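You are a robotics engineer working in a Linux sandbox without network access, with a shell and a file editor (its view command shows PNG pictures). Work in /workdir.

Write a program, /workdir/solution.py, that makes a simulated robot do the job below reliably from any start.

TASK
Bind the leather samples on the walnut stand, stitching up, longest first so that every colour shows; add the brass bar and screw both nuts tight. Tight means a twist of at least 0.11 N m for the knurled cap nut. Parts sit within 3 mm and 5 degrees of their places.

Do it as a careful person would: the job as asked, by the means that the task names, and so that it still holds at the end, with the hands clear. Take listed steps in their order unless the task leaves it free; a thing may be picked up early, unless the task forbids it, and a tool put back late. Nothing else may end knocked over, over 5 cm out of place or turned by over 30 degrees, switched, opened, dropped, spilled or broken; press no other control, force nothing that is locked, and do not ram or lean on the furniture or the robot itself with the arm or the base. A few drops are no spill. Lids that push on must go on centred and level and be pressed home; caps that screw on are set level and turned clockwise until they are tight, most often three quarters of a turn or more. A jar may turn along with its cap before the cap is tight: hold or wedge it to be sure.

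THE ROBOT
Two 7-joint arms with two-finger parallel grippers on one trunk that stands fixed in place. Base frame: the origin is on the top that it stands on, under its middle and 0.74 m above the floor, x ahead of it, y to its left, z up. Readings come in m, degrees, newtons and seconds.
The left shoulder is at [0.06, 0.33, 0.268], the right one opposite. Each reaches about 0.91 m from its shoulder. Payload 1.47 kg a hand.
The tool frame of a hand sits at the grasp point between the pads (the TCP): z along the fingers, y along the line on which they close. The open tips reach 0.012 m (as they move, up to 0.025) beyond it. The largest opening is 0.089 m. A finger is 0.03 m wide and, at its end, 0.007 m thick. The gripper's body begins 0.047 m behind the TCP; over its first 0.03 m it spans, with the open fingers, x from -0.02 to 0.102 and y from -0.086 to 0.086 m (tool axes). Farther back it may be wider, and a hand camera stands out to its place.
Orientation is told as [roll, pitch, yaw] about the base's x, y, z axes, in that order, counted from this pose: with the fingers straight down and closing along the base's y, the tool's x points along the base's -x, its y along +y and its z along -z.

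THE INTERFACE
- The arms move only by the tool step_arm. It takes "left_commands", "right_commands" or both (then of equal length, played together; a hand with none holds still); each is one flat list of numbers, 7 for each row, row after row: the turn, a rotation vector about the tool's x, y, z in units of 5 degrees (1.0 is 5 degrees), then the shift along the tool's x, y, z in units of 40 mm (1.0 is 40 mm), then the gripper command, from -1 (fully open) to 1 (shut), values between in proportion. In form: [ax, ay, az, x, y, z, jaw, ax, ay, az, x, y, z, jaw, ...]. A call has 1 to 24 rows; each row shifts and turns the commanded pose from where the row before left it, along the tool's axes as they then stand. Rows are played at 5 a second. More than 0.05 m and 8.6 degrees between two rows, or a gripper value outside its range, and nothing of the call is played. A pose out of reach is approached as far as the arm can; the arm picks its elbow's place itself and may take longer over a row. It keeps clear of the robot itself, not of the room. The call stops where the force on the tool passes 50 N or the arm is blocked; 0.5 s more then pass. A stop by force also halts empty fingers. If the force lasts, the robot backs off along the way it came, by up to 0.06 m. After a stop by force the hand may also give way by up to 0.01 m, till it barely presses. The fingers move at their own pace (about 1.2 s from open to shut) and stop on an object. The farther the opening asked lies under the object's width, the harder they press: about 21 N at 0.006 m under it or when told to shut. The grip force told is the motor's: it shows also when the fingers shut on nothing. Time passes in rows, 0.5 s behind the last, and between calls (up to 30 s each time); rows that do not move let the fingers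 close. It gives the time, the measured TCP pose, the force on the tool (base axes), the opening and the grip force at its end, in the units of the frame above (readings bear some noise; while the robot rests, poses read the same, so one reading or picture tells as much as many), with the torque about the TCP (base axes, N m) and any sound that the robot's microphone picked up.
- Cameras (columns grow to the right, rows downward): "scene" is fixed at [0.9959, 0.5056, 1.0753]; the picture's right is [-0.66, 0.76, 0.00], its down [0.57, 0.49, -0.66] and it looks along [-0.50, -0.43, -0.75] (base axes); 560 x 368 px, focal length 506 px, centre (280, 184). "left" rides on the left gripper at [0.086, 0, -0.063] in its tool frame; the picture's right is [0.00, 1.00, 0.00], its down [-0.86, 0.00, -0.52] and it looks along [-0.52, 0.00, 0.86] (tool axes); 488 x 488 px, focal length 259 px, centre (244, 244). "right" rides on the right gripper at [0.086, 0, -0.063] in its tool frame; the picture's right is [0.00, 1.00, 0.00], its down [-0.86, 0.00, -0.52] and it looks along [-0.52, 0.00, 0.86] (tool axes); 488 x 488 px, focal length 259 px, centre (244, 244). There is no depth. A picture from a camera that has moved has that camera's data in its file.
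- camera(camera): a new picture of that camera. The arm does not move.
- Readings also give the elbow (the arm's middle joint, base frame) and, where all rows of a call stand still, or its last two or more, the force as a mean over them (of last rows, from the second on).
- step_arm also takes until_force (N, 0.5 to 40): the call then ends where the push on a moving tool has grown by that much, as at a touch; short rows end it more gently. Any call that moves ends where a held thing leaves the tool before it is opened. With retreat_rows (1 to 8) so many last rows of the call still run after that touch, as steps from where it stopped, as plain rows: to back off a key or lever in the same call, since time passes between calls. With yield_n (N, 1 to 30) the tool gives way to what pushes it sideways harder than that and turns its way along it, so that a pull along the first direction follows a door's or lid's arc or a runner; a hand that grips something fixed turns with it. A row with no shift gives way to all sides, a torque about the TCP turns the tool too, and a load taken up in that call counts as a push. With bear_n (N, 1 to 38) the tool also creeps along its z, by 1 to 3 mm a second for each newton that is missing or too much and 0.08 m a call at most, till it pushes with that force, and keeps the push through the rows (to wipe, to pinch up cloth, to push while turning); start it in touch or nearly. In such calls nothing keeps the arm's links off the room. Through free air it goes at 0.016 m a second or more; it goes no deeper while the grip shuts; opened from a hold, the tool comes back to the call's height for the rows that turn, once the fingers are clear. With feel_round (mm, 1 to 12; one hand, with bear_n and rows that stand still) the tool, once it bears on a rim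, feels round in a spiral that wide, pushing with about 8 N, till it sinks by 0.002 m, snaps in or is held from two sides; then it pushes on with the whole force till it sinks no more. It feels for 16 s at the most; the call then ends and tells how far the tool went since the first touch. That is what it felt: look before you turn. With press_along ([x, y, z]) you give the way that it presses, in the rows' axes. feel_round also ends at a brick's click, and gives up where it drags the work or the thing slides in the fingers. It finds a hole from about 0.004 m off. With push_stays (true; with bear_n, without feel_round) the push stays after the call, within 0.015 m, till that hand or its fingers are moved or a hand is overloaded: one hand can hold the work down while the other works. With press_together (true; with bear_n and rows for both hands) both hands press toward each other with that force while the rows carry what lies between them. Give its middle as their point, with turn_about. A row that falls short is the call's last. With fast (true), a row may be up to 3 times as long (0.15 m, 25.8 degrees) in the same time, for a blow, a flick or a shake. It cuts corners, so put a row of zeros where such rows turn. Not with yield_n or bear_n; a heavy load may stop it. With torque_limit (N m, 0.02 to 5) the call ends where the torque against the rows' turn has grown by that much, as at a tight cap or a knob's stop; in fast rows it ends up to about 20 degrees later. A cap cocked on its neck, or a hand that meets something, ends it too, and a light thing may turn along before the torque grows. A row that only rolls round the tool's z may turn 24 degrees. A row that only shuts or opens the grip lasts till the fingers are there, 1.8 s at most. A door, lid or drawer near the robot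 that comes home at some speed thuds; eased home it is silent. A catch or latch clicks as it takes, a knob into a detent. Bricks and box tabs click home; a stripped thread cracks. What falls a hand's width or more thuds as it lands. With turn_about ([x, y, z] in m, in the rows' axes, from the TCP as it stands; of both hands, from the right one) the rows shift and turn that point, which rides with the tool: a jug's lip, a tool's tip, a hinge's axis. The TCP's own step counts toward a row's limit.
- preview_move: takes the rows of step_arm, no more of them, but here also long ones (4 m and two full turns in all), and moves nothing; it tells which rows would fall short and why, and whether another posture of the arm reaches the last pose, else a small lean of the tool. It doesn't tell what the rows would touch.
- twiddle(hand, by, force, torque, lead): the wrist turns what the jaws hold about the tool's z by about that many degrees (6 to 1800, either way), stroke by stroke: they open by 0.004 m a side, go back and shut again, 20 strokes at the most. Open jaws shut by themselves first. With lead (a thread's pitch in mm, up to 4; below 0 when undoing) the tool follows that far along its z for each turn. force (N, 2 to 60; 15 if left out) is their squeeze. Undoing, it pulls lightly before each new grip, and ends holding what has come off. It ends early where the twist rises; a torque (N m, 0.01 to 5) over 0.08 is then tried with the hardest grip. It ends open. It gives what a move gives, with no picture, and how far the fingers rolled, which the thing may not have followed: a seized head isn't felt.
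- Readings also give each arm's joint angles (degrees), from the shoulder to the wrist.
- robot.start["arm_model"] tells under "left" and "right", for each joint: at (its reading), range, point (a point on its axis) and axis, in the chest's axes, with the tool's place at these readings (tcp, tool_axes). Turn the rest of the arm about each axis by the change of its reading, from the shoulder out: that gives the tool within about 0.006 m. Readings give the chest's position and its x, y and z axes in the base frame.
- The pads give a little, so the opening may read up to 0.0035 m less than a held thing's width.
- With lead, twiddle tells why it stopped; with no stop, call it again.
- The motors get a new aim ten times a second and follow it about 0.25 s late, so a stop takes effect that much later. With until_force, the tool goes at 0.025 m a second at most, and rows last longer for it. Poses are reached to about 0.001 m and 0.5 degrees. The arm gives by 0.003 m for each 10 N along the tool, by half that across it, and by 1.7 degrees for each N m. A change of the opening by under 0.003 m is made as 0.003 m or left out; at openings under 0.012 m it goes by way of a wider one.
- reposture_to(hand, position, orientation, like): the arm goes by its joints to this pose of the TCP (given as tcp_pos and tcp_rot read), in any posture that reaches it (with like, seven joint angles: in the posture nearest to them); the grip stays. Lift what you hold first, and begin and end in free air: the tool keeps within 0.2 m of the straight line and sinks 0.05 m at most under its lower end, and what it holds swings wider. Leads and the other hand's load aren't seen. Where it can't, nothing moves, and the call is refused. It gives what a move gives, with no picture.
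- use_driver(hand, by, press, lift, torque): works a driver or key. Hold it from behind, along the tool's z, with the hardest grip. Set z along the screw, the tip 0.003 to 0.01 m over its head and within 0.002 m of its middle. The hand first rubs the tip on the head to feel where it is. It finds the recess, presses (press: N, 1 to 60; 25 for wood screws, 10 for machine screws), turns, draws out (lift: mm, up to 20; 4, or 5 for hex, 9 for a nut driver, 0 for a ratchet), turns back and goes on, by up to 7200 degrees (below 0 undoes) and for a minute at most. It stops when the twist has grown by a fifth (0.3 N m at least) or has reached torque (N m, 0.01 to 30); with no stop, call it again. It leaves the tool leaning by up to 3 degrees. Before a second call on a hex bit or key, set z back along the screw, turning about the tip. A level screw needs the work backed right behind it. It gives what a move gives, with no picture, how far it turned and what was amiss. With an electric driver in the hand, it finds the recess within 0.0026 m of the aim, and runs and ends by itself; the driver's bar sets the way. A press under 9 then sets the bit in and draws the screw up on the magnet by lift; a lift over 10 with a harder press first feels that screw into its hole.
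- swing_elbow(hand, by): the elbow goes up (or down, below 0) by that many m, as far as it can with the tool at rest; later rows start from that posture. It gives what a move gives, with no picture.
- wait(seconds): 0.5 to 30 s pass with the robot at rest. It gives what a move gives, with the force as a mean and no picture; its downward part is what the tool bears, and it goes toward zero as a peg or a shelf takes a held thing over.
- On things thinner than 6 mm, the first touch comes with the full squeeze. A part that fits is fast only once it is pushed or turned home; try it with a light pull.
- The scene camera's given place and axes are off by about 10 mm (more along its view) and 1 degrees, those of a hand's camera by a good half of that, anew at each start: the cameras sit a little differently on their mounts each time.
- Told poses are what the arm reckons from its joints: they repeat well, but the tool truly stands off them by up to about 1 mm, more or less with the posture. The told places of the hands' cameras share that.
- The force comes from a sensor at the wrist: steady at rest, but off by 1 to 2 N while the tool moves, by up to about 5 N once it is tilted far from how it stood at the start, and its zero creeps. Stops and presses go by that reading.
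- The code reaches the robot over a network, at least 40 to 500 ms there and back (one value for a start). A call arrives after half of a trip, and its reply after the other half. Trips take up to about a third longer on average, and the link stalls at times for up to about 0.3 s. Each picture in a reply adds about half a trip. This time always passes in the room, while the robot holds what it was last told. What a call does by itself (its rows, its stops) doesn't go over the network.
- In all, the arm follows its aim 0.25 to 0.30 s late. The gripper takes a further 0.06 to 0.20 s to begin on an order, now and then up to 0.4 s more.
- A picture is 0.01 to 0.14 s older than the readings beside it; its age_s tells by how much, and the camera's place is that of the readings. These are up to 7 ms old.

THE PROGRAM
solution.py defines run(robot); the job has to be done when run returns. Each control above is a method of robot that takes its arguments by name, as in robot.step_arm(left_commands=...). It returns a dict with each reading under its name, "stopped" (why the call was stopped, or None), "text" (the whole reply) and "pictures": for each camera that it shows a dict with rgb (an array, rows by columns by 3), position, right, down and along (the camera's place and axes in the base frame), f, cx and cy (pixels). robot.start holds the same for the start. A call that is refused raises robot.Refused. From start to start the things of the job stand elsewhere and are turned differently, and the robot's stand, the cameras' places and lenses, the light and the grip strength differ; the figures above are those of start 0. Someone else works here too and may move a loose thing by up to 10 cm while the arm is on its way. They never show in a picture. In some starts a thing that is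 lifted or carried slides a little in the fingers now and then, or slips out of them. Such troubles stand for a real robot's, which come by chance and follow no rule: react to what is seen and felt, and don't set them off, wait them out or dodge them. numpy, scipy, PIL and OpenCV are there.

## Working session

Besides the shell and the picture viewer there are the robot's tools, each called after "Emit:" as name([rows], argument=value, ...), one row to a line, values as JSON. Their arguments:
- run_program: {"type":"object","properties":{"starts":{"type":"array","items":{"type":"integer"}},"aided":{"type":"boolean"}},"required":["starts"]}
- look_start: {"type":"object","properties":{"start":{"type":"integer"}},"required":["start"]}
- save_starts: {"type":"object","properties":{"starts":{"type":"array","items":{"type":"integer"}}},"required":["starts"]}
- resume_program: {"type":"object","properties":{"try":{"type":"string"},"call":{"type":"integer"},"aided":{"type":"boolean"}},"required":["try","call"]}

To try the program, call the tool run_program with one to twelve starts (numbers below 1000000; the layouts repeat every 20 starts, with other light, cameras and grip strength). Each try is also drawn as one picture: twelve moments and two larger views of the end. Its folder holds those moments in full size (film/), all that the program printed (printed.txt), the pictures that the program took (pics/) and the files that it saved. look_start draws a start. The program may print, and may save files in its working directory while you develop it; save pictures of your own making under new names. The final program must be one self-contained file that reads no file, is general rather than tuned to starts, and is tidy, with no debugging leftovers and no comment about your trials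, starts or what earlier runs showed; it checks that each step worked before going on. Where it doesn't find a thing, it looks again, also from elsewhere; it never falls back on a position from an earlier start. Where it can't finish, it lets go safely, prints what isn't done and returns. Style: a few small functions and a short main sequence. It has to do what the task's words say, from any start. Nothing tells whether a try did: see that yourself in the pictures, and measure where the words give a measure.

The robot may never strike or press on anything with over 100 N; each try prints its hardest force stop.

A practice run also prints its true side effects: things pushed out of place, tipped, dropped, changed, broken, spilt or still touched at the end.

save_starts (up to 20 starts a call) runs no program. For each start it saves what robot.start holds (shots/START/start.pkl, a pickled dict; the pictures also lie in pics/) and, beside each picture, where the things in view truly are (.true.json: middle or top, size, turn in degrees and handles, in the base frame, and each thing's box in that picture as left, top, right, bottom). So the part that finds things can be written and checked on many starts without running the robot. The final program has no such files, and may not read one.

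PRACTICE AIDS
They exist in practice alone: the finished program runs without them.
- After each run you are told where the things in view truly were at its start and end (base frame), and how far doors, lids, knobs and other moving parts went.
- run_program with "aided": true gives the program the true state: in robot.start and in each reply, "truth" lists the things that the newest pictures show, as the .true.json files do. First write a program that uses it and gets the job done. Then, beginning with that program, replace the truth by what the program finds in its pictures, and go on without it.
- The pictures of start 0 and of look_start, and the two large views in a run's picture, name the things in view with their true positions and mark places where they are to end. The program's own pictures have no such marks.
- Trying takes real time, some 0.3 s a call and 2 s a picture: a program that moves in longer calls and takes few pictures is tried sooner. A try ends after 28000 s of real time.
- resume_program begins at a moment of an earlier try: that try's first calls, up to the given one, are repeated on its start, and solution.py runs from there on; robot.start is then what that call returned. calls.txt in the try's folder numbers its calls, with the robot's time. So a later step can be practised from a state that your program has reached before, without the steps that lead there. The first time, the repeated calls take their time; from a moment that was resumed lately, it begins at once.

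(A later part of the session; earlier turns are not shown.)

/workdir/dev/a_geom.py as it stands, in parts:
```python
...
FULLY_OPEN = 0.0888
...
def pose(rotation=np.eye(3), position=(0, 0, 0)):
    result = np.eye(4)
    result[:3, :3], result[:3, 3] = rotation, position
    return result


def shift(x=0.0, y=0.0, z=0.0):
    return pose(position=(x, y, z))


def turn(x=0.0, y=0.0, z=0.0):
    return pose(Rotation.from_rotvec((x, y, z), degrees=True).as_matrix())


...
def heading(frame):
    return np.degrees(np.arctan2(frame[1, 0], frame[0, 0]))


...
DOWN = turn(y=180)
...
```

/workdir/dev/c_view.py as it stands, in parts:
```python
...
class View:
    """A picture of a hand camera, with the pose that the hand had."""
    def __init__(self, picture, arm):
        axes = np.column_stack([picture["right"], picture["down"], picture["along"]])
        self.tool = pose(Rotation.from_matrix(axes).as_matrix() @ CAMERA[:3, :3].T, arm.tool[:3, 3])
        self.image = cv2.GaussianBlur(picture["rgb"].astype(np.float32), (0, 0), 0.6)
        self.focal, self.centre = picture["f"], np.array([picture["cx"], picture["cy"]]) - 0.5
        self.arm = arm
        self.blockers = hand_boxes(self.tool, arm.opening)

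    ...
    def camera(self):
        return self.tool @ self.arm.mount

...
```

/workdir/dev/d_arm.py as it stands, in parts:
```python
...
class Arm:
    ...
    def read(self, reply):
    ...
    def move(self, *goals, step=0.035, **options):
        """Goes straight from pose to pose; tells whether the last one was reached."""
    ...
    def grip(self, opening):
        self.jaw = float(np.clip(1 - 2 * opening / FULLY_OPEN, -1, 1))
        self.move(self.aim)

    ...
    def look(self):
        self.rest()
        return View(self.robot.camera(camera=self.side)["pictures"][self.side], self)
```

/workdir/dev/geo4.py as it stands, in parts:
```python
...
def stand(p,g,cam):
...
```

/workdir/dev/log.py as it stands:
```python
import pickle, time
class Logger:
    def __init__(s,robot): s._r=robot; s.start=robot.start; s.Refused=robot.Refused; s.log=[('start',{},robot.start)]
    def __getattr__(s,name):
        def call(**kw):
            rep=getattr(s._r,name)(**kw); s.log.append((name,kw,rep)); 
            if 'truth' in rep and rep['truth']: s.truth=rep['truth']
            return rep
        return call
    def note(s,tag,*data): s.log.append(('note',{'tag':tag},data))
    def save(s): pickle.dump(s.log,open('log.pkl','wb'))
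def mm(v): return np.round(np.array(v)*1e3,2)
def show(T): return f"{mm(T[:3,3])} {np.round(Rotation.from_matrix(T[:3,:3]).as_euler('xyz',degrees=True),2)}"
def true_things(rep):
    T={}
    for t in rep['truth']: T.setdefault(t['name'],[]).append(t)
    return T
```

```bash
cd /workdir && tail -16 runs/012_start2/calls.txt; cat > dev/e6.py <<'E'
def run(robot):
    robot=Logger(robot)
    try: main(robot)
    finally: robot.save()
def tr(robot): return [t['centre']+[t['yaw'],t['tilt']] for t in robot.truth if 'nut' in t['name'] or 'stand' in t['name']]
def tail(r): return r['text'].split('chest axes')[1].split('\n')[1:]
def main(robot):
    A=Arm(robot,'left'); A.jaw=1
    def creep(n,step,limit):
        for i in range(n):
            A.move(A.aim@turn(z=step)); T=[]
            for j in range(2): r=A.read(robot.wait(seconds=0.5)); T.append(r['left_ft_torque'][2])
            extra=''
            if i%4==3: A.look(); extra=[(t['yaw']) for t in robot.truth if 'nut' in t['name'] or 'stand' in t['name']]
            print(round(heading(A.tool@DOWN),1),T,np.round(A.force,1),extra,tail(r))
            if np.mean(T)>limit: break
        A.look(); print(tr(robot))
    A.grip(0.026); g=shift(0.199,0.065,0.0775+0.0045+0.0252)@turn(z=60)@DOWN
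    A.move(shift(z=0.02)@A.aim,shift(z=0.02)@pose(DOWN[:3,:3],g[:3,3]),shift(z=0.02)@g); A.move(g,step=0.005); A.grip(0)
    r=A.move(A.aim@turn(z=100),torque_limit=0.04); print(r,A.stopped,heading(A.tool@DOWN))
    creep(16,2,0.3)
    A.grip(0.026); g=shift(0.203,0.029,0.0765+0.0045+0.0252)@turn(z=10)@DOWN
    A.move(shift(z=0.02)@A.aim,shift(z=0.02)@g); A.move(g,step=0.005); A.grip(0)
    creep(16,1,0.5)
    A.grip(0.026); A.move(shift(z=0.04)@A.aim); A.look(); print(tr(robot))
E
cat dev/a_geom.py dev/b_shapes.py dev/c_view.py dev/d_arm.py dev/log.py dev/e6.py > solution.py
```

```text
444 800.8 s wait
445 801.6 s step_arm
446 802.7 s wait
447 803.8 s wait
448 804.8 s wait
449 805.8 s step_arm
450 806.8 s step_arm
451 810.4 s step_arm
452 811.5 s wait
453 811.6 s camera
454 812.6 s step_arm
455 813.7 s wait
456 813.8 s camera
457 815.4 s step_arm
458 816.5 s wait
459 816.5 s camera
```

Emit:
resume_program(try="012_start2", call=448, aided=true)

```text
start 2: the program ran to its end; ended at 935 s after 129 calls; force stops 0; side effects: none; picture: runs/013_start2/film.png
truly, at the start (base frame, m): walnut sample stand middle [0.27, 0.052, 0.044], turned 97.0 degrees; black leather sample middle [0.23, 0.246, 0.019], turned 90.0 degrees; red leather sample middle [0.22, -0.06, 0.019], turned 90.0 degrees; blue leather sample middle [0.215, -0.224, 0.019], turned 90.0 degrees; brown leather sample middle [0.214, 0.164, 0.019], turned 90.0 degrees; green leather sample middle [0.204, -0.142, 0.019], turned 90.0 degrees; orange leather sample middle [0.368, -0.142, 0.019], turned 90.0 degrees; grey leather sample middle [0.377, 0.164, 0.019], turned 90.0 degrees; yellow leather sample middle [0.377, -0.224, 0.019], turned 90.0 degrees; pink leather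 sample middle [0.382, -0.06, 0.019], turned 90.0 degrees; cream leather sample middle [0.391, 0.246, 0.019], turned 90.0 degrees; brass binding bar middle [0.212, 0.352, 0.012], turned -141.0 degrees; knurled cap nut middle [0.488, 0.169, 0.007], turned 18.0 degrees; knurled cap nut middle [0.415, 0.066, 0.007], turned 80.0 degrees; short divider middle [0.391, -0.328, 0.025], turned -180.0 degrees; short divider middle [0.391, -0.37, 0.025], turned -180.0 degrees
truly, at the end (base frame, m): walnut sample stand middle [0.266, 0.054, 0.044], turned 96.0 degrees; black leather sample middle [0.262, 0.053, 0.022], turned 96.0 degrees; red leather sample middle [0.256, 0.053, 0.026], turned 96.0 degrees; blue leather sample middle [0.251, 0.052, 0.031], turned 96.0 degrees; brown leather sample middle [0.246, 0.052, 0.036], turned 96.0 degrees; green leather sample middle [0.24, 0.051, 0.041], turned 96.0 degrees; orange leather sample middle [0.235, 0.05, 0.046], turned 96.0 degrees; grey leather sample middle [0.23, 0.051, 0.051], turned 96.0 degrees; yellow leather sample middle [0.224, 0.049, 0.056], turned 96.0 degrees; pink leather sample middle [0.22, 0.048, 0.061], turned 96.0 degrees; cream leather sample middle [0.214, 0.048, 0.066], turned 95.0 degrees; brass binding bar middle [0.202, 0.047, 0.073], turned -84.0 degrees; knurled cap nut middle [0.199, 0.065, 0.084], turned 158.0 degrees; knurled cap nut middle [0.203, 0.029, 0.084], turned 76.0 degrees; short divider middle [0.391, -0.37, 0.025], turned -180.0 degrees; sample board middle [0.294, -0.142, 0.008], turned 90.0 degrees
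True None -40.2
-42.1 [0.02, 0.02] [ 3.1 -3.3  0.6]  []
-44.0 [0.01, 0.01] [ 3.7 -2.5  0.6]  []
-46.1 [0.02, 0.02] [ 3.4 -2.4  0.6]  []
-48.0 [0.01, 0.01] [ 3.2 -2.9  0.6] [96.0, -177.0, 79.0] []
-49.9 [0.02, 0.02] [ 2.8 -3.2  0.5]  []
-52.0 [0.02, 0.02] [ 2.9 -0.4  0.8]  []
-53.9 [0.02, 0.01] [ 3.2 -0.5  0.7]  []
-55.8 [0.02, 0.02] [ 3.4 -0.1  0.6] [96.0, 175.0, 79.0] []
-58.1 [0.02, 0.02] [3.4 0.1 0.5]  []
-60.0 [0.02, 0.02] [3.7 0.6 0.4]  []
-61.9 [0.02, 0.02] [3.2 0.3 0.3]  []
-64.0 [0.02, 0.02] [3.  0.1 0.4] [96.0, 166.0, 79.0] []
-66.0 [0.02, 0.01] [2.8 0.1 0.4]  []
-67.9 [0.02, 0.01] [3.2 0.3 0.7]  []
-70.0 [0.02, 0.02] [3.3 0.5 0.9]  []
-71.9 [0.01, 0.01] [3.3 0.1 0.9] [96.0, 159.0, 79.0] []
[[0.266, 0.054, 0.044, 96.0, 0], [0.199, 0.065, 0.084, 159.0, 0], [0.203, 0.029, 0.084, 79.0, 0]]
8.7 [0.04, 0.03] [ 0.6 -3.1  0.6]  []
7.8 [0.07, 0.06] [0.8 0.2 0.8]  []
6.9 [0.06, 0.07] [0.2 0.5 0.4]  []
5.9 [0.09, 0.05] [0.7 1.2 1. ] [96.0, 158.0, 79.0] []
5.0 [0.08, 0.1] [0.1 1.3 1. ]  []
4.1 [0.09, 0.08] [0.6 1.3 1. ]  []
2.8 [0.08, 0.09] [0.2 1.3 0.8]  []
1.9 [0.11, 0.09] [0.4 0.8 0.9] [96.0, 158.0, 78.0] []
1.1 [0.09, 0.1] [ 0.4 -0.2  0.3]  []
-0.1 [0.11, 0.11] [0.3 1.2 1. ]  []
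-1.0 [0.09, 0.04] [ 0.8 -0.4  0.5]  []
-1.9 [0.08, 0.11] [0.4 1.7 1.1] [96.0, 158.0, 77.0] []
-3.1 [0.11, 0.07] [ 0.5 -0.3  0.3]  []
-4.0 [0.09, 0.06] [0.5 1.3 1.5]  []
-4.8 [0.11, 0.08] [3.5 0.2 0.5]  []
-6.1 [0.11, 0.07] [ 0.4 -0.1  0.4] [96.0, 158.0, 76.0] []
[[0.266, 0.054, 0.044, 96.0, 0], [0.199, 0.065, 0.084, 158.0, 0], [0.203, 0.029, 0.084, 76.0, 0]]
[[0.266, 0.054, 0.044, 96.0, 0], [0.199, 0.065, 0.084, 158.0, 0], [0.203, 0.029, 0.084, 76.0, 0]]
```

```bash
cd /workdir && cat runs/013_start2/printed.txt | head -c 1300
```

```text
True None -40.2
-42.1 [0.02, 0.02] [ 3.1 -3.3  0.6]  []
-44.0 [0.01, 0.01] [ 3.7 -2.5  0.6]  []
-46.1 [0.02, 0.02] [ 3.4 -2.4  0.6]  []
-48.0 [0.01, 0.01] [ 3.2 -2.9  0.6] [96.0, -177.0, 79.0] []
-49.9 [0.02, 0.02] [ 2.8 -3.2  0.5]  []
-52.0 [0.02, 0.02] [ 2.9 -0.4  0.8]  []
-53.9 [0.02, 0.01] [ 3.2 -0.5  0.7]  []
-55.8 [0.02, 0.02] [ 3.4 -0.1  0.6] [96.0, 175.0, 79.0] []
-58.1 [0.02, 0.02] [3.4 0.1 0.5]  []
-60.0 [0.02, 0.02] [3.7 0.6 0.4]  []
-61.9 [0.02, 0.02] [3.2 0.3 0.3]  []
-64.0 [0.02, 0.02] [3.  0.1 0.4] [96.0, 166.0, 79.0] []
-66.0 [0.02, 0.01] [2.8 0.1 0.4]  []
-67.9 [0.02, 0.01] [3.2 0.3 0.7]  []
-70.0 [0.02, 0.02] [3.3 0.5 0.9]  []
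-71.9 [0.01, 0.01] [3.3 0.1 0.9] [96.0, 159.0, 79.0] []
[[0.266, 0.054, 0.044, 96.0, 0], [0.199, 0.065, 0.084, 159.0, 0], [0.203, 0.029, 0.084, 79.0, 0]]
8.7 [0.04, 0.03] [ 0.6 -3.1  0.6]  []
7.8 [0.07, 0.06] [0.8 0.2 0.8]  []
6.9 [0.06, 0.07] [0.2 0.5 0.4]  []
5.9 [0.09, 0.05] [0.7 1.2 1. ] [96.0, 158.0, 79.0] []
5.0 [0.08, 0.1] [0.1 1.3 1. ]  []
4.1 [0.09, 0.08] [0.6 1.3 1. ]  []
2.8 [0.08, 0.09] [0.2 1.3 0.8]  []
1.9 [0.11, 0.09] [0.4 0.8 0.9] [96.0, 158.0, 78.0] []
1.1 [0.09, 0.1] [ 0.4 -0.2  0.3]  []
-0.1 [0.11, 0.11] [0.3 1.2 1. ]  []
-1.0 [0.09, 0.04] [ 0.8 -0.4  0.5]  []
-1.9 [0.08, 0.11] [0.4 1.7 1.1] [96.0, 158.0, 77.0] []
-3.1 [
```

```bash
cd /workdir && tail -4 runs/013_start2/calls.txt; cat > dev/e7.py <<'E'
def run(robot):
    robot=Logger(robot)
    try: main(robot)
    finally: robot.save()
def tr(robot): return [t['centre']+[t['yaw']] for t in robot.truth if 'nut' in t['name'] or 'stand' in t['name'] or 'bar' in t['name']]
def tail(r): return r['text'].split('chest axes')[1].split('\n')[1:]
def main(robot):
    A=Arm(robot,'left'); A.jaw=1-2*0.026/FULLY_OPEN
    for xy,torques in (((0.199,0.065),(0.15,0.15,0.2,0.25)),((0.203,0.029),(0.15,0.2,0.25,0.3,0.4,0.6))):
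        g=shift(*xy,0.0765+0.0045+0.0252)@turn(z=10)@DOWN
        A.move(shift(z=0.02)@A.aim,shift(z=0.02)@g); A.move(g,step=0.005)
        for tq in torques:
            t0=robot.log[-1][2].get('time')
            r=A.read(robot.twiddle(hand='left',by=360 if tq==0.15 else 60,lead=1.0,torque=tq)); A.aim=A.tool; A.look()
            print(tq,r['time'],tail(r),mm(A.tool[:3,3]),round(heading(A.tool@DOWN)),'\n    ',tr(robot))
    A.move(shift(z=0.04)@A.aim); A.look()
E
cat dev/a_geom.py dev/b_shapes.py dev/c_view.py dev/d_arm.py dev/log.py dev/e7.py > solution.py
```

```text
574 932.7 s step_arm
575 933.7 s step_arm
576 934.7 s wait
577 934.8 s camera
```

Emit:
resume_program(try="013_start2", call=576, aided=true)

```text
start 2: the program ran to its end; ended at 1114 s after 37 calls; force stops 0; side effects: none; picture: runs/014_start2/film.png
truly, at the start (base frame, m): walnut sample stand middle [0.27, 0.052, 0.044], turned 97.0 degrees; black leather sample middle [0.23, 0.246, 0.019], turned 90.0 degrees; red leather sample middle [0.22, -0.06, 0.019], turned 90.0 degrees; blue leather sample middle [0.215, -0.224, 0.019], turned 90.0 degrees; brown leather sample middle [0.214, 0.164, 0.019], turned 90.0 degrees; green leather sample middle [0.204, -0.142, 0.019], turned 90.0 degrees; orange leather sample middle [0.368, -0.142, 0.019], turned 90.0 degrees; grey leather sample middle [0.377, 0.164, 0.019], turned 90.0 degrees; yellow leather sample middle [0.377, -0.224, 0.019], turned 90.0 degrees; pink leather sample middle [0.382, -0.06, 0.019], turned 90.0 degrees; cream leather sample middle [0.391, 0.246, 0.019], turned 90.0 degrees; brass binding bar middle [0.212, 0.352, 0.012], turned -141.0 degrees; knurled cap nut middle [0.488, 0.169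, 0.007], turned 18.0 degrees; knurled cap nut middle [0.415, 0.066, 0.007], turned 80.0 degrees; short divider middle [0.391, -0.328, 0.025], turned -180.0 degrees; short divider middle [0.391, -0.37, 0.025], turned -180.0 degrees
truly, at the end (base frame, m): walnut sample stand middle [0.265, 0.054, 0.044], turned 96.0 degrees; black leather sample middle [0.262, 0.054, 0.022], turned 96.0 degrees; red leather sample middle [0.256, 0.054, 0.026], turned 96.0 degrees; blue leather sample middle [0.251, 0.053, 0.031], turned 96.0 degrees; brown leather sample middle [0.246, 0.052, 0.036], turned 96.0 degrees; green leather sample middle [0.24, 0.051, 0.041], turned 96.0 degrees; orange leather sample middle [0.235, 0.051, 0.046], turned 96.0 degrees; grey leather sample middle [0.23, 0.051, 0.051], turned 96.0 degrees; yellow leather sample middle [0.224, 0.049, 0.056], turned 96.0 degrees; pink leather sample middle [0.219, 0.049, 0.061], turned 96.0 degrees; cream leather sample middle [0.214, 0.048, 0.066], turned 95.0 degrees; brass binding bar middle [0.201, 0.047, 0.073], turned -84.0 degrees; knurled cap nut middle [0.199, 0.066, 0.084], turned -59.0 degrees; knurled cap nut middle [0.203, 0.03, 0.084], turned 75.0 degrees; short divider middle [0.391, -0.37, 0.025], turned -180.0 degrees; sample board middle [0.294, -0.142, 0.008], turned 90.0 degrees
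0.15 970.8 ['fingers rolled: 203.0', 'strokes: 5', 'stopped: the twist at the wrist rose to the torque asked for'] [199.1  64.4 105.8] 35 
     [[0.266, 0.054, 0.044, 96.0], [0.201, 0.047, 0.073, -84.0], [0.199, 0.065, 0.084, -59.0], [0.203, 0.03, 0.084, 76.0]]
0.15 984.9 ['fingers rolled: 21.0', 'strokes: 2', 'stopped: the twist at the wrist rose to the torque asked for'] [199.   64.7 105.6] 12 
     [[0.266, 0.054, 0.044, 96.0], [0.201, 0.047, 0.073, -84.0], [0.199, 0.065, 0.084, -59.0], [0.203, 0.03, 0.084, 76.0]]
0.2 1002.2 ['fingers rolled: 60.0', 'strokes: 3'] [199.4  64.3 105.6] -50 
     [[0.265, 0.054, 0.044, 96.0], [0.201, 0.047, 0.073, -84.0], [0.199, 0.065, 0.084, -59.0], [0.203, 0.03, 0.084, 76.0]]
0.25 1017.4 ['fingers rolled: 60.0', 'strokes: 2'] [199.5  64.6 104.7] -49 
     [[0.265, 0.054, 0.044, 96.0], [0.201, 0.047, 0.073, -84.0], [0.199, 0.065, 0.084, -59.0], [0.203, 0.03, 0.084, 76.0]]
0.15 1034.8 ['fingers rolled: 1.0', 'strokes: 2', 'stopped: the twist at the wrist rose to the torque asked for'] [202.9  28.5 106.5] 2 
     [[0.265, 0.054, 0.044, 96.0], [0.201, 0.047, 0.073, -84.0], [0.199, 0.065, 0.084, -59.0], [0.203, 0.03, 0.084, 76.0]]
0.2 1051.2 ['fingers rolled: 60.0', 'strokes: 2'] [203.   28.6 106. ] -18 
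     [[0.265, 0.054, 0.044, 96.0], [0.201, 0.047, 0.073, -84.0], [0.199, 0.065, 0.084, -59.0], [0.203, 0.03, 0.084, 75.0]]
0.25 1066.1 ['fingers rolled: 60.0', 'strokes: 2'] [202.9  28.6 105.5] -17 
     [[0.265, 0.054, 0.044, 96.0], [0.201, 0.047, 0.073, -84.0], [0.199, 0.065, 0.084, -59.0], [0.203, 0.03, 0.084, 75.0]]
0.3 1080.7 ['fingers rolled: 60.0', 'strokes: 2'] [202.6  28.7 105. ] -16 
     [[0.265, 0.054, 0.044, 96.0], [0.201, 0.047, 0.073, -84.0], [0.199, 0.065, 0.084, -59.0], [0.203, 0.03, 0.084, 75.0]]
0.4 1095.3 ['fingers rolled: 60.0', 'strokes: 2'] [202.2  29.  104.3] -15 
     [[0.265, 0.054, 0.044, 96.0], [0.201, 0.047, 0.073, -84.0], [0.199, 0.066, 0.084, -59.0], [0.203, 0.03, 0.084, 75.0]]
0.6 1110.2 ['fingers rolled: 60.0', 'strokes: 2'] [201.9  29.1 104.1] -14 
     [[0.265, 0.054, 0.044, 96.0], [0.201, 0.047, 0.073, -84.0], [0.199, 0.066, 0.084, -59.0], [0.203, 0.03, 0.084, 75.0]]
```

```bash
cd /workdir && cat runs/014_start2/printed.txt | head -c 1500
```

```text
0.15 970.8 ['fingers rolled: 203.0', 'strokes: 5', 'stopped: the twist at the wrist rose to the torque asked for'] [199.1  64.4 105.8] 35 
     [[0.266, 0.054, 0.044, 96.0], [0.201, 0.047, 0.073, -84.0], [0.199, 0.065, 0.084, -59.0], [0.203, 0.03, 0.084, 76.0]]
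0.15 984.9 ['fingers rolled: 21.0', 'strokes: 2', 'stopped: the twist at the wrist rose to the torque asked for'] [199.   64.7 105.6] 12 
     [[0.266, 0.054, 0.044, 96.0], [0.201, 0.047, 0.073, -84.0], [0.199, 0.065, 0.084, -59.0], [0.203, 0.03, 0.084, 76.0]]
0.2 1002.2 ['fingers rolled: 60.0', 'strokes: 3'] [199.4  64.3 105.6] -50 
     [[0.265, 0.054, 0.044, 96.0], [0.201, 0.047, 0.073, -84.0], [0.199, 0.065, 0.084, -59.0], [0.203, 0.03, 0.084, 76.0]]
0.25 1017.4 ['fingers rolled: 60.0', 'strokes: 2'] [199.5  64.6 104.7] -49 
     [[0.265, 0.054, 0.044, 96.0], [0.201, 0.047, 0.073, -84.0], [0.199, 0.065, 0.084, -59.0], [0.203, 0.03, 0.084, 76.0]]
0.15 1034.8 ['fingers rolled: 1.0', 'strokes: 2', 'stopped: the twist at the wrist rose to the torque asked for'] [202.9  28.5 106.5] 2 
     [[0.265, 0.054, 0.044, 96.0], [0.201, 0.047, 0.073, -84.0], [0.199, 0.065, 0.084, -59.0], [0.203, 0.03, 0.084, 76.0]]
0.2 1051.2 ['fingers rolled: 60.0', 'strokes: 2'] [203.   28.6 106. ] -18 
     [[0.265, 0.054, 0.044, 96.0], [0.201, 0.047, 0.073, -84.0], [0.199, 0.065, 0.084, -59.0], [0.203, 0.03, 0.084, 75.0]]
0.25 1066.1 ['fingers rolled: 60.0', 'strokes: 2'] [202.9  28.6 105.5] -17 
     [[0.265, 0.054, 0.044, 96.0], [0.201, 0.0
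```

```bash
cd /workdir && python3 - <<'E'
import pickle, numpy as np
from PIL import Image
for s in range(20):
    st=pickle.load(open(f'shots/{s}/start.pkl','rb'))
    print(s,np.round(st['left_tcp_pos'],2),[round(x) for x in st['left_joint angles']],np.round(st['right_tcp_pos'],2),[round(x) for x in st['right_joint angles']],np.round(st['right_elbow'],2),st['arm_model']['left']['point'][0], st['chest position'])
L=pickle.load(open('runs/006_start4/log.pkl','rb'))
print([t for t,r in L])
ims=[list(r['pictures'].values())[0]['rgb'] for t,r in L][:8]
while len(ims)<8: ims.append(ims[0]*0)
Image.fromarray(np.vstack([np.hstack(ims[:4]),np.hstack(ims[4:])])).resize((1560,780)).save('m.png')
E
```

```text
0 [0.37 0.13 0.36] [56, -22, -18, 115, -6, 85, -140] [ 0.55 -0.33  0.22] [105, -40, -88, 111, -42, 75, -150] [ 0.16 -0.5   0.49] [0.06, 0.33, 0.0] [0.0, -0.0001, 0.2681]
1 [0.36 0.14 0.32] [51, -25, -15, 124, -6, 80, -142] [ 0.55 -0.33  0.32] [105, -35, -82, 97, -34, 89, -154] [ 0.15 -0.47  0.51] [0.06, 0.33, 0.0] [0.0001, 0.0001, 0.2681]
2 [0.37 0.12 0.32] [55, -21, -18, 122, -7, 78, -140] [ 0.55 -0.33  0.32] [105, -35, -82, 98, -35, 88, -154] [ 0.15 -0.47  0.51] [0.06, 0.33, 0.0] [-0.0001, 0.0, 0.2681]
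3 [0.44 0.15 0.26] [43, -11, -16, 122, -3, 68, -152] [ 0.55 -0.33  0.26] [104, -37, -85, 106, -38, 81, -152] [ 0.15 -0.48  0.5 ] [0.06, 0.33, 0.0] [-0.0002, -0.0, 0.2681]
4 [0.36 0.16 0.33] [70, -33, -30, 125, -16, 84, -134] [ 0.55 -0.33  0.33] [106, -35, -82, 96, -35, 90, -154] [ 0.15 -0.47  0.51] [0.06, 0.33, 0.0] [-0.0001, -0.0001, 0.268]
5 [0.44 0.15 0.27] [42, -11, -15, 121, -3, 69, -152] [ 0.55 -0.33  0.27] [104, -37, -84, 105, -38, 82, -152] [ 0.15 -0.48  0.5 ] [0.06, 0.33, 0.0] [-0.0001, 0.0, 0.2679]
6 [0.42 0.2  0.3 ] [41, -21, -18, 125, -7, 75, -154] [ 0.55 -0.33  0.3 ] [-73, 46, 102, 100, -45, 92, -147] [ 0.17 -0.51  0.48] [0.06, 0.33, 0.0] [0.0, -0.0001, 0.2679]
7 [0.42 0.2  0.28] [44, -21, -21, 128, -8, 72, -153] [ 0.43 -0.33  0.28] [58, -32, -47, 127, -24, 77, -158] [ 0.03 -0.46  0.53] [0.06, 0.33, 0.0] [0.0001, -0.0001, 0.2681]
8 [0.36 0.14 0.37] [53, -24, -16, 116, -6, 87, -142] [ 0.55 -0.33  0.22] [105, -40, -88, 111, -42, 75, -150] [ 0.16 -0.5   0.49] [0.06, 0.33, 0.0] [0.0, 0.0001, 0.268]
9 [0.38 0.09 0.35] [43, -15, -5, 113, -1, 83, -142] [ 0.67 -0.33  0.22] [37, 38, -53, 81, 30, 76, 163] [ 0.25 -0.24  0.48] [0.06, 0.33, 0.0] [-0.0002, 0.0, 0.2681]
10 [0.37 0.12 0.36] [50, -20, -13, 114, -4, 86, -142] [ 0.55 -0.33  0.22] [105, -40, -88, 111, -42, 75, -150] [ 0.16 -0.5   0.49] [0.06, 0.33, 0.0] [0.0, 0.0, 0.268]
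11 [0.37 0.11 0.37] [59, -20, -20, 112, -6, 86, -139] [ 0.55 -0.33  0.22] [105, -40, -88, 111, -42, 75, -150] [ 0.16 -0.5   0.49] [0.06, 0.33, 0.0] [-0.0001, -0.0001, 0.2681]
12 [0.39 0.05 0.28] [35, -9, 5, 117, 1, 72, -140] [ 0.43 -0.33  0.28] [59, -33, -47, 127, -24, 78, -158] [ 0.03 -0.46  0.53] [0.06, 0.33, 0.0] [-0.0002, -0.0001, 0.268]
13 [0.36 0.16 0.36] [70, -32, -29, 120, -15, 89, -135] [ 0.55 -0.33  0.22] [105, -40, -88, 111, -42, 75, -150] [ 0.16 -0.5   0.49] [0.06, 0.33, 0.0] [0.0001, -0.0002, 0.268]
14 [0.45 0.12 0.28] [41, -8, -12, 117, -2, 71, -150] [ 0.43 -0.33  0.28] [58, -32, -47, 128, -24, 77, -158] [ 0.03 -0.46  0.54] [0.06, 0.33, 0.0] [0.0, 0.0, 0.2679]
15 [0.43 0.17 0.29] [40, -16, -15, 122, -4, 73, -153] [ 0.43 -0.33  0.29] [60, -33, -47, 125, -24, 79, -158] [ 0.03 -0.46  0.53] [0.06, 0.33, 0.0] [0.0001, 0.0, 0.268]
16 [0.39 0.06 0.34] [36, -11, 3, 111, 1, 80, -141] [ 0.43 -0.33  0.34] [96, -63, -53, 115, -48, 108, -133] [ 0.13 -0.57  0.43] [0.06, 0.33, 0.0] [-0.0001, 0.0, 0.2681]
17 [0.44 0.15 0.28] [78, -17, -46, 120, -13, 72, -144] [ 0.43 -0.33  0.28] [60, -33, -48, 127, -25, 78, -157] [ 0.03 -0.46  0.53] [0.06, 0.33, 0.0] [-0.0, -0.0001, 0.268]
18 [0.42 0.2  0.29] [42, -20, -19, 126, -7, 74, -154] [ 0.43 -0.33  0.29] [59, -33, -47, 126, -24, 79, -158] [ 0.03 -0.46  0.53] [0.06, 0.33, 0.0] [0.0001, -0.0001, 0.2679]
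19 [0.44 0.15 0.29] [66, -14, -36, 119, -9, 73, -147] [ 0.43 -0.33  0.29] [58, -32, -47, 126, -24, 78, -158] [ 0.03 -0.46  0.54] [0.06, 0.33, 0.0] [-0.0, 0.0002, 0.2681]
['cal', 'cal', 'cal', 'cal', 'cal', 'cal', 'cal', 'cal', 'cal', 'fing', 'fing', 'fing', 'fing', 'post', 'post', 'post', 'post', 'post', 'post', 'post', 'post', 'cal', 'cal', 'cal', 'cal', 'cal', 'cal', 'cal', 'cal', 'cal', 'fing', 'fing', 'fing', 'fing', 'side', 'front', 'front']
```

View /workdir/m.png

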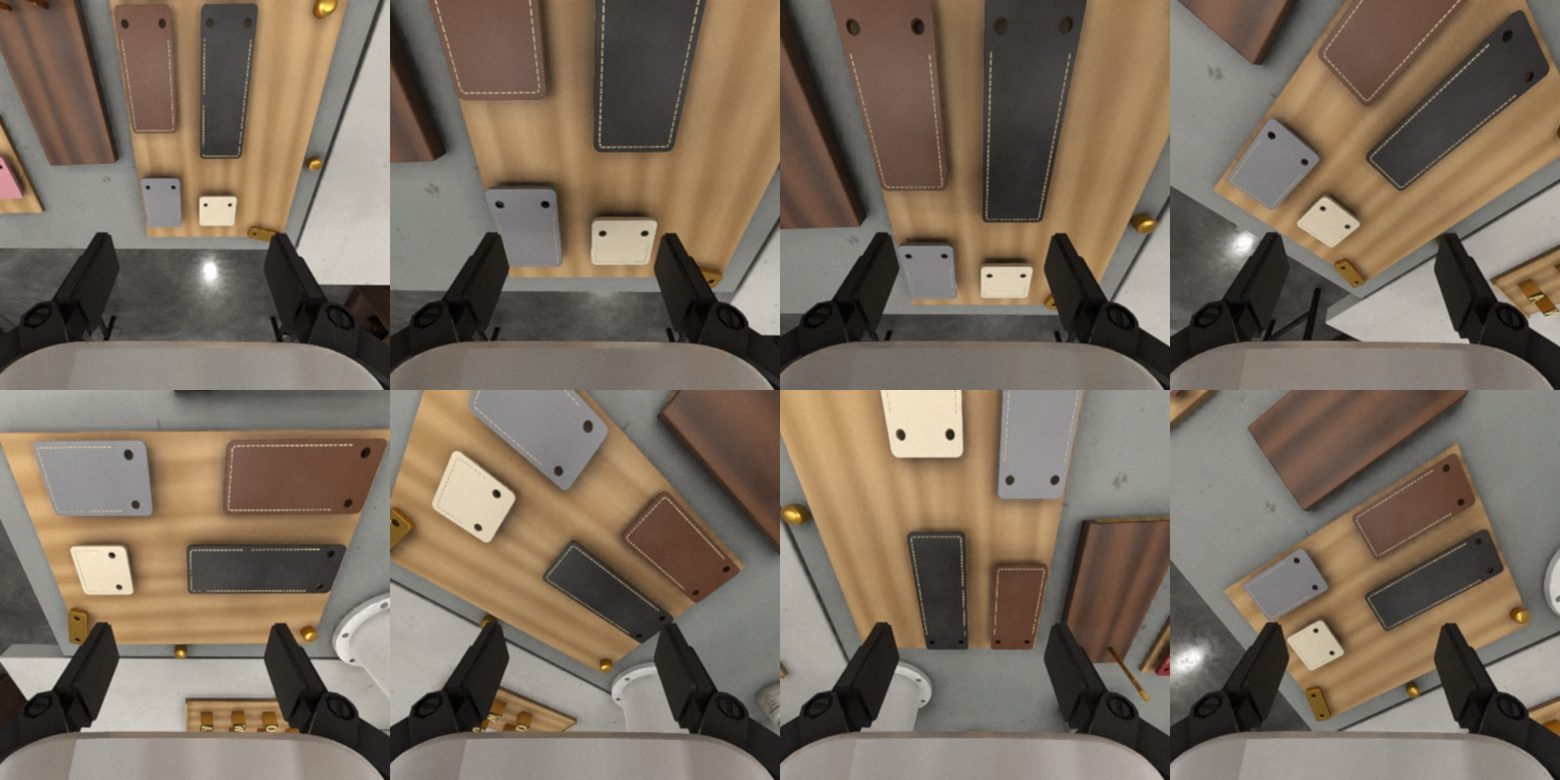

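```bash
cd /workdir && mkdir -p src && cat > src/a_geom.py <<'E'
"""Bind the leather samples on the walnut stand, add the brass bar and screw both nuts tight.

Lengths are in metres, angles in degrees and poses are 4 x 4 matrices. The frame of a sample or
of the bar lies on its top face between the holes, that of the stand on the table between the
posts; x runs toward the free end and z points up. A nut's frame lies on its axis at the top.
"""
import copy
import itertools

import cv2
import numpy as np
from scipy.spatial.transform import Rotation

HOLE_Y, HOLE_RADIUS, HOLE_INSET = 0.018, 0.0034, 0.014
SAMPLE_COUNT, SAMPLE_WIDTH, SAMPLE_THICK, SAMPLE_REST = 10, 0.054, 0.005, 0.021
BAR_WIDTH, BAR_THICK, BOARD_THICK = 0.022, 0.008, 0.008
STAND_BACK, STAND_FRONT, STAND_HALF, STAND_TOP = -0.0298, 0.1597, 0.0448, 0.0183
POST_TOP, POST_RADIUS, THREAD_RADIUS, THREAD_LENGTH = 0.0874, 0.0025, 0.0029, 0.010
NUT_RADIUS, NUT_HEIGHT = 0.0085, 0.014
FULLY_OPEN, TRAVEL_HEIGHT = 0.0888, 0.12


class Trouble(Exception):
    """A step did not work out."""


# ---------------------------------------------------------------- poses and boxes

def pose(rotation=np.eye(3), position=(0, 0, 0)):
    result = np.eye(4)
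    result[:3, :3], result[:3, 3] = rotation, position
    return result


def shift(x=0.0, y=0.0, z=0.0):
    return pose(position=(x, y, z))


def turn(x=0.0, y=0.0, z=0.0):
    return pose(Rotation.from_rotvec((x, y, z), degrees=True).as_matrix())


def inv(frame):
    return np.linalg.inv(frame)


def carry(frame, points):
    return np.asarray(points) @ frame[:3, :3].T + frame[:3, 3]


def unit(vectors):
    return vectors / (np.linalg.norm(vectors, axis=-1, keepdims=True) + 1e-12)


def wrap(angle):
    return (angle + 180) % 360 - 180


def turn_between(first, second):
    """The rotation vector from one pose to another, in the axes of the first."""
    return Rotation.from_matrix(first[:3, :3].T @ second[:3, :3]).as_rotvec(degrees=True)


def distance(first, second):
    return np.linalg.norm(first[:3, 3] - second[:3, 3])


def heading(frame):
    return np.degrees(np.arctan2(frame[1, 0], frame[0, 0]))


def tilt(frame):
    return np.degrees(np.arccos(np.clip(frame[2, 2], -1, 1)))


def lean(frame):
    """The shortest turn that takes the vertical to the frame's z."""
    return unit(np.cross((0, 0, 1), frame[:3, 2] + (1e-9, 0, 0))) * tilt(frame)


def levelled(frame):
    return pose((turn(*-lean(frame)) @ frame)[:3, :3], frame[:3, 3])


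DOWN = turn(y=180)
CAMERA = shift(0.086, 0, -0.0635) @ turn(y=-31.13) @ turn(z=90)


class Box:
    def __init__(self, frame, x, y, z):
        low, high = np.sort([x, y, z]).T
        self.frame, self.half = frame @ shift(*(low + high) / 2), (high - low) / 2

    def moved(self, frame):
        box = copy.copy(self)
        box.frame = frame @ self.frame
        return box

    def corners(self):
        return carry(self.frame, self.half * list(itertools.product((-1, 1), repeat=3)))

    def hides(self, eye, points, margin):
        """Which points lie behind the box, seen from the eye."""
        back = inv(self.frame)
        eye = carry(back, eye)
        rays = carry(back, points) - eye + 1e-12
        cuts = np.stack([(side * (self.half + margin) - eye) / rays for side in (-1, 1)])
        enter, leave = cuts.min(0).max(-1), cuts.max(0).min(-1)
        return (enter < leave) & (enter < 1) & (leave > 0)


def clearance(boxes, others):
    """The least gap between two sets of boxes, along their separating axes."""
    frames = np.array([[(box.frame, other.frame) for other in others] for box in boxes]).reshape(-1, 2, 4, 4)
    halves = np.array([[np.r_[box.half, other.half] for other in others] for box in boxes]).reshape(-1, 6)
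    edges = frames[:, :, :3, :3].transpose(0, 1, 3, 2).reshape(-1, 6, 3)
    crossed = np.cross(edges[:, :3, None], edges[:, None, 3:]).reshape(-1, 9, 3)
    axes = unit(np.concatenate([edges, crossed + 1e-6], 1))
    apart = abs(axes @ (frames[:, 0] - frames[:, 1])[:, :3, 3:])
    return (apart - abs(axes @ edges.transpose(0, 2, 1)) @ halves[:, :, None]).max(1).min()


def lowest(boxes):
    return min(box.corners()[:, 2].min() for box in boxes)


def finger_reach(opening):
    """How far the finger tips stand beyond the TCP; they swing on parallel links."""
    return np.sqrt(0.055 ** 2 - (opening / 2 - 0.0089) ** 2) - 0.0298


def hand_boxes(tool, opening):
    tip, gap = finger_reach(opening), opening / 2
    boxes = [Box(tool, (-0.038, 0.038), (-0.05, 0.05), (-0.2, -0.047)),
             Box(tool, (-0.058, 0), (-0.03, 0.03), (-0.2, -0.07)),
             Box(tool, (0.07, 0.104), (-0.024, 0.024), (-0.12, -0.049))]
    for side in (-1, 1):
        boxes += [Box(tool, (-0.0162, 0.0162), (side * gap, side * (gap + 0.007)), (tip - 0.046, tip)),
                  Box(tool, (-0.009, 0.009), (side * gap, side * (gap + 0.013)), (tip - 0.05, tip - 0.008)),
                  Box(tool, (-0.018, 0.018), (side * gap, side * (gap + 0.041)), (-0.09, tip - 0.044))]
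    return boxes


E
cp dev/b_shapes.py src/b_shapes.py; cp dev/c_view.py src/c_view.py
python3 - <<'E'
s=open('/workdir/src/c_view.py').read()
s=s.replace("self.blockers = hand_boxes(self.tool, arm.opening)","self.blockers = [box for k, box in enumerate(hand_boxes(self.tool, arm.opening)) if k != 2]")
open('/workdir/src/c_view.py','w').write(s)
E
cat > src/d_arm.py <<'E'
# ---------------------------------------------------------------- arms

class Arm:
    def __init__(self, robot, side):
        self.robot, self.side, self.mount = robot, side, CAMERA
        self.sense = 1 if side == "left" else -1
        self.shoulder = np.add(robot.start["arm_model"][side]["point"][0], robot.start["chest position"])
        self.home = shift(*self.shoulder) @ turn(z=40 * self.sense) @ shift(0.4, 0, 0.05) @ turn(z=40 * self.sense) @ DOWN
        self.read(robot.start)
        self.aim, self.jaw, self.stopped = self.tool, -1.0, None

    def read(self, reply):
        angles = Rotation.from_euler("xyz", reply[self.side + "_tcp_rot"], degrees=True)
        self.tool = pose(angles.as_matrix(), reply[self.side + "_tcp_pos"]) @ DOWN
        self.opening = reply[self.side + "_gripper_width"]
        self.joints = reply[self.side + "_joint angles"]
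        return reply

    def use(self, skill, **arguments):
        """Calls one of the robot's own skills; tells why it stopped."""
        reply = self.read(getattr(self.robot, skill)(hand=self.side, **arguments))
        self.aim = self.tool
        return reply["stopped"] or ""

    def polar(self, point):
        x, y, _ = point - self.shoulder
        return np.array([np.hypot(x, y), np.degrees(np.arctan2(y, x)), point[2]])

    def bearing(self, tool):
        return self.polar(carry(tool, (0, 0, -0.2)))[1]

    def winding(self, tool, middle=180):
        """How far the wrist is rolled from one of its stops; the other lies at 360."""
        return middle + wrap(self.sense * (heading(levelled(tool @ DOWN)) - self.bearing(tool)) - middle)

    def ease(self, tool):
        """The margin that a pose leaves to this arm's limits and to the rest of the robot."""
        wrist = carry(tool, (0, 0, -0.2))
        base, way = self.shoulder[:2], (wrist - self.shoulder)[:2]
        past_pole = np.linalg.norm(base + way * np.clip(-base @ way / (way @ way), 0, 1))
        return min(np.linalg.norm(way) - 0.23, 0.705 - np.linalg.norm(wrist - self.shoulder), past_pole - 0.115,
                   np.linalg.norm(wrist[:2] - base * (1, -1)) - 0.15, (190 - abs(self.winding(tool) - 180)) / 1000, 0.05)

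    def sweep(self, *goals):
        """Poses that lead round the shoulder through the goals, rolling the way that the wrist allows."""
        def coordinates(tool, middle):
            roll = self.bearing(tool) + self.sense * self.winding(tool, middle)
            return np.r_[self.polar(tool[:3, 3]), lean(tool @ DOWN), roll]

        path, last = [], coordinates(self.aim, self.joints[6] + 180)
        for goal in goals:
            then = coordinates(goal, 180)
            count = 1 + int(np.max(abs(then - last) / (0.025, 2.5, 0.025, 6, 6, 6, 7)))
            for radius, bearing, z, *leaning, roll in np.linspace(last, then, count + 1)[1:]:
                place = carry(turn(z=bearing), (radius, 0, z)) + self.shoulder * (1, 1, 0)
                path.append(shift(*place) @ turn(*leaning) @ turn(z=roll) @ DOWN)
            last = then
        return path

    def rows(self, goals, step, angle_step=8.4):
        rows, last = [], self.aim
        for goal in goals:
            angle, way = turn_between(last, goal), goal[:3, 3] - last[:3, 3]
            count = 1 + int(max(np.linalg.norm(way) / step, np.linalg.norm(angle) / angle_step))
            for k in range(count):
                axes = (last @ turn(*angle * k / count))[:3, :3]
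                rows.append([*angle / count / 5, *axes.T @ way / count / 0.04, self.jaw])
            last = goal
        return np.array(rows)

    def can_follow(self, path):
        rows = self.rows(path[::-1][::1 + len(path) // 23][::-1], 1, 180)
        return "every row is in reach" in self.robot.preview_move(**{self.side + "_commands": rows.ravel().tolist()})

    def move(self, *goals, step=0.045, **options):
        """Goes straight from pose to pose; tells whether the last one was reached."""
        rows = self.rows(goals, step)
        for first in range(0, len(rows), 24):
            commands = {self.side + "_commands": rows[first:first + 24].ravel().tolist()}
            reply = self.read(self.robot.step_arm(**commands, **options))
            self.stopped = reply["stopped"] or "out of reach" in reply["text"]
            if self.stopped:
                break
        self.aim = self.tool if self.stopped else goals[-1]
        return not self.stopped

    def over_and_down(self, goal):
        """The path to a pose above everything that stands on the table."""
        def raised(tool):
            return shift(z=max(0, TRAVEL_HEIGHT - lowest(hand_boxes(tool, self.opening)))) @ tool

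        return self.sweep(raised(self.aim), raised(goal), goal)

    def travel(self, goal):
        if not self.move(*self.over_and_down(goal)):
            self.use("swing_elbow", by=0.3)
            if not self.move(*self.over_and_down(goal)):
                raise Trouble(f"the {self.side} arm cannot get there")

    def unfold(self):
        """Goes home by the joints, into the plain elbow-up posture."""
        angles = Rotation.from_matrix((self.home @ DOWN)[:3, :3]).as_euler("xyz", degrees=True)
        like = [-self.sense * self.bearing(self.home), -15, 0, 120, 0, 75, self.winding(self.home) - 180]
        self.use("reposture_to", position=self.home[:3, 3].tolist(), orientation=angles.tolist(), like=like)

    def open_to(self, opening):
        self.jaw = float(np.clip(1 - 2 * opening / FULLY_OPEN, -1, 1))

    def grip(self, opening):
        self.open_to(opening)
        self.move(self.aim)

    def rest(self):
        """Lets the arm settle, and draws the reckoned aim toward where the tool truly stands."""
        self.read(self.robot.wait(seconds=0.5))
        drift = 0.4 * (inv(self.aim) @ self.tool)[:3, 3]
        self.aim = self.aim @ shift(*drift) @ turn(*0.4 * turn_between(self.aim, self.tool))

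    def look(self):
        self.rest()
        return View(self.robot.camera(camera=self.side)["pictures"][self.side], self)


E
cat > dev/s1.py <<'E'
SURVEY=[(0.36,0.04,25),(0.35,0.22,25),(0.48,0.22,25),(0.47,-0.08,25),(0.34,-0.14,25),(0.33,0.16,50)]
def viewpoints(point, reach):
    for pitch,roll in itertools.product((10,25,40,55),range(0,360,30)):
        tool=turn(z=roll)@turn(y=pitch)@DOWN
        yield shift(*point-carry(tool@CAMERA,reach*unit(np.array([0,-0.2,1]))))@tool
def run(robot):
    robot=Logger(robot)
    try: main(robot)
    finally: robot.save()
def main(robot):
    L,R=Arm(robot,'left'),Arm(robot,'right')
    for A in (R,L): A.unfold(); print(A.side,A.joints,round(distance(A.tool,A.home),4))
    T={}
    def look(A,tag):
        v=A.look(); robot.note(tag)
        for t in robot.truth:
            if 'brass b' in t['name'] or 'nut' in t['name'] or 'stand' in t['name']: T[(t['name'],round(t['centre'][0],1),round(t['centre'][1],1),t['yaw'])]=t
    for x,y,p in SURVEY:
        L.travel(shift(x,y,0.19)@turn(y=p)@DOWN); look(L,'survey')
    t=[t for t in T.values() if 'stand' in t['name']][0]; stand=shift(*t['centre'][:2])@turn(z=t['yaw']-90)@shift(-0.065)
    busy=L
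    def use(A):
        nonlocal busy
        if A is not busy: busy.travel(busy.home); busy=A
    for A in (L,R):
        use(A)
        for x,yaw in ((0.03,0),(0.07,0),(0.0,40*A.sense)):
            A.travel(stand@shift(x,0,0.14)@turn(z=yaw)@DOWN); look(A,'stand')
    for t in [t for t in T.values() if 'stand' not in t['name']]:
        taken=[]
        for n in range(3):
            C=[(A.ease(g)-0.01*(A is not busy)-1e-4*tilt(g@DOWN)-2e-5*np.linalg.norm(turn_between(A.aim,g)),A,g) for g in viewpoints(np.array(t['centre']),0.17) for A in (L,R) if A.ease(g)>0 and all(distance(g@CAMERA,o)>0.09 for o in taken)]
            C.sort(key=lambda c:-c[0]); tries=0
            for e,A,g in C[:15]:
                use(A); tries+=1
                if A.can_follow(A.over_and_down(g)): break
            else: print(t['centre'],'no view',len(C)); break
            try: A.travel(g)
            except Trouble as e: print('TROUBLE',e,A.stopped); 
            look(A,'brass'); taken.append(g@CAMERA)
            print(t['centre'],A.side,tries,round(A.ease(g),3),round(tilt(g@DOWN)),round(A.winding(g)),[round(q) for q in A.joints])
    busy.travel(busy.home)
E
cat src/a_geom.py src/b_shapes.py src/c_view.py src/d_arm.py dev/log.py dev/s1.py > solution.py; python3 -c "import solution"
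```

```text
(no output)
```

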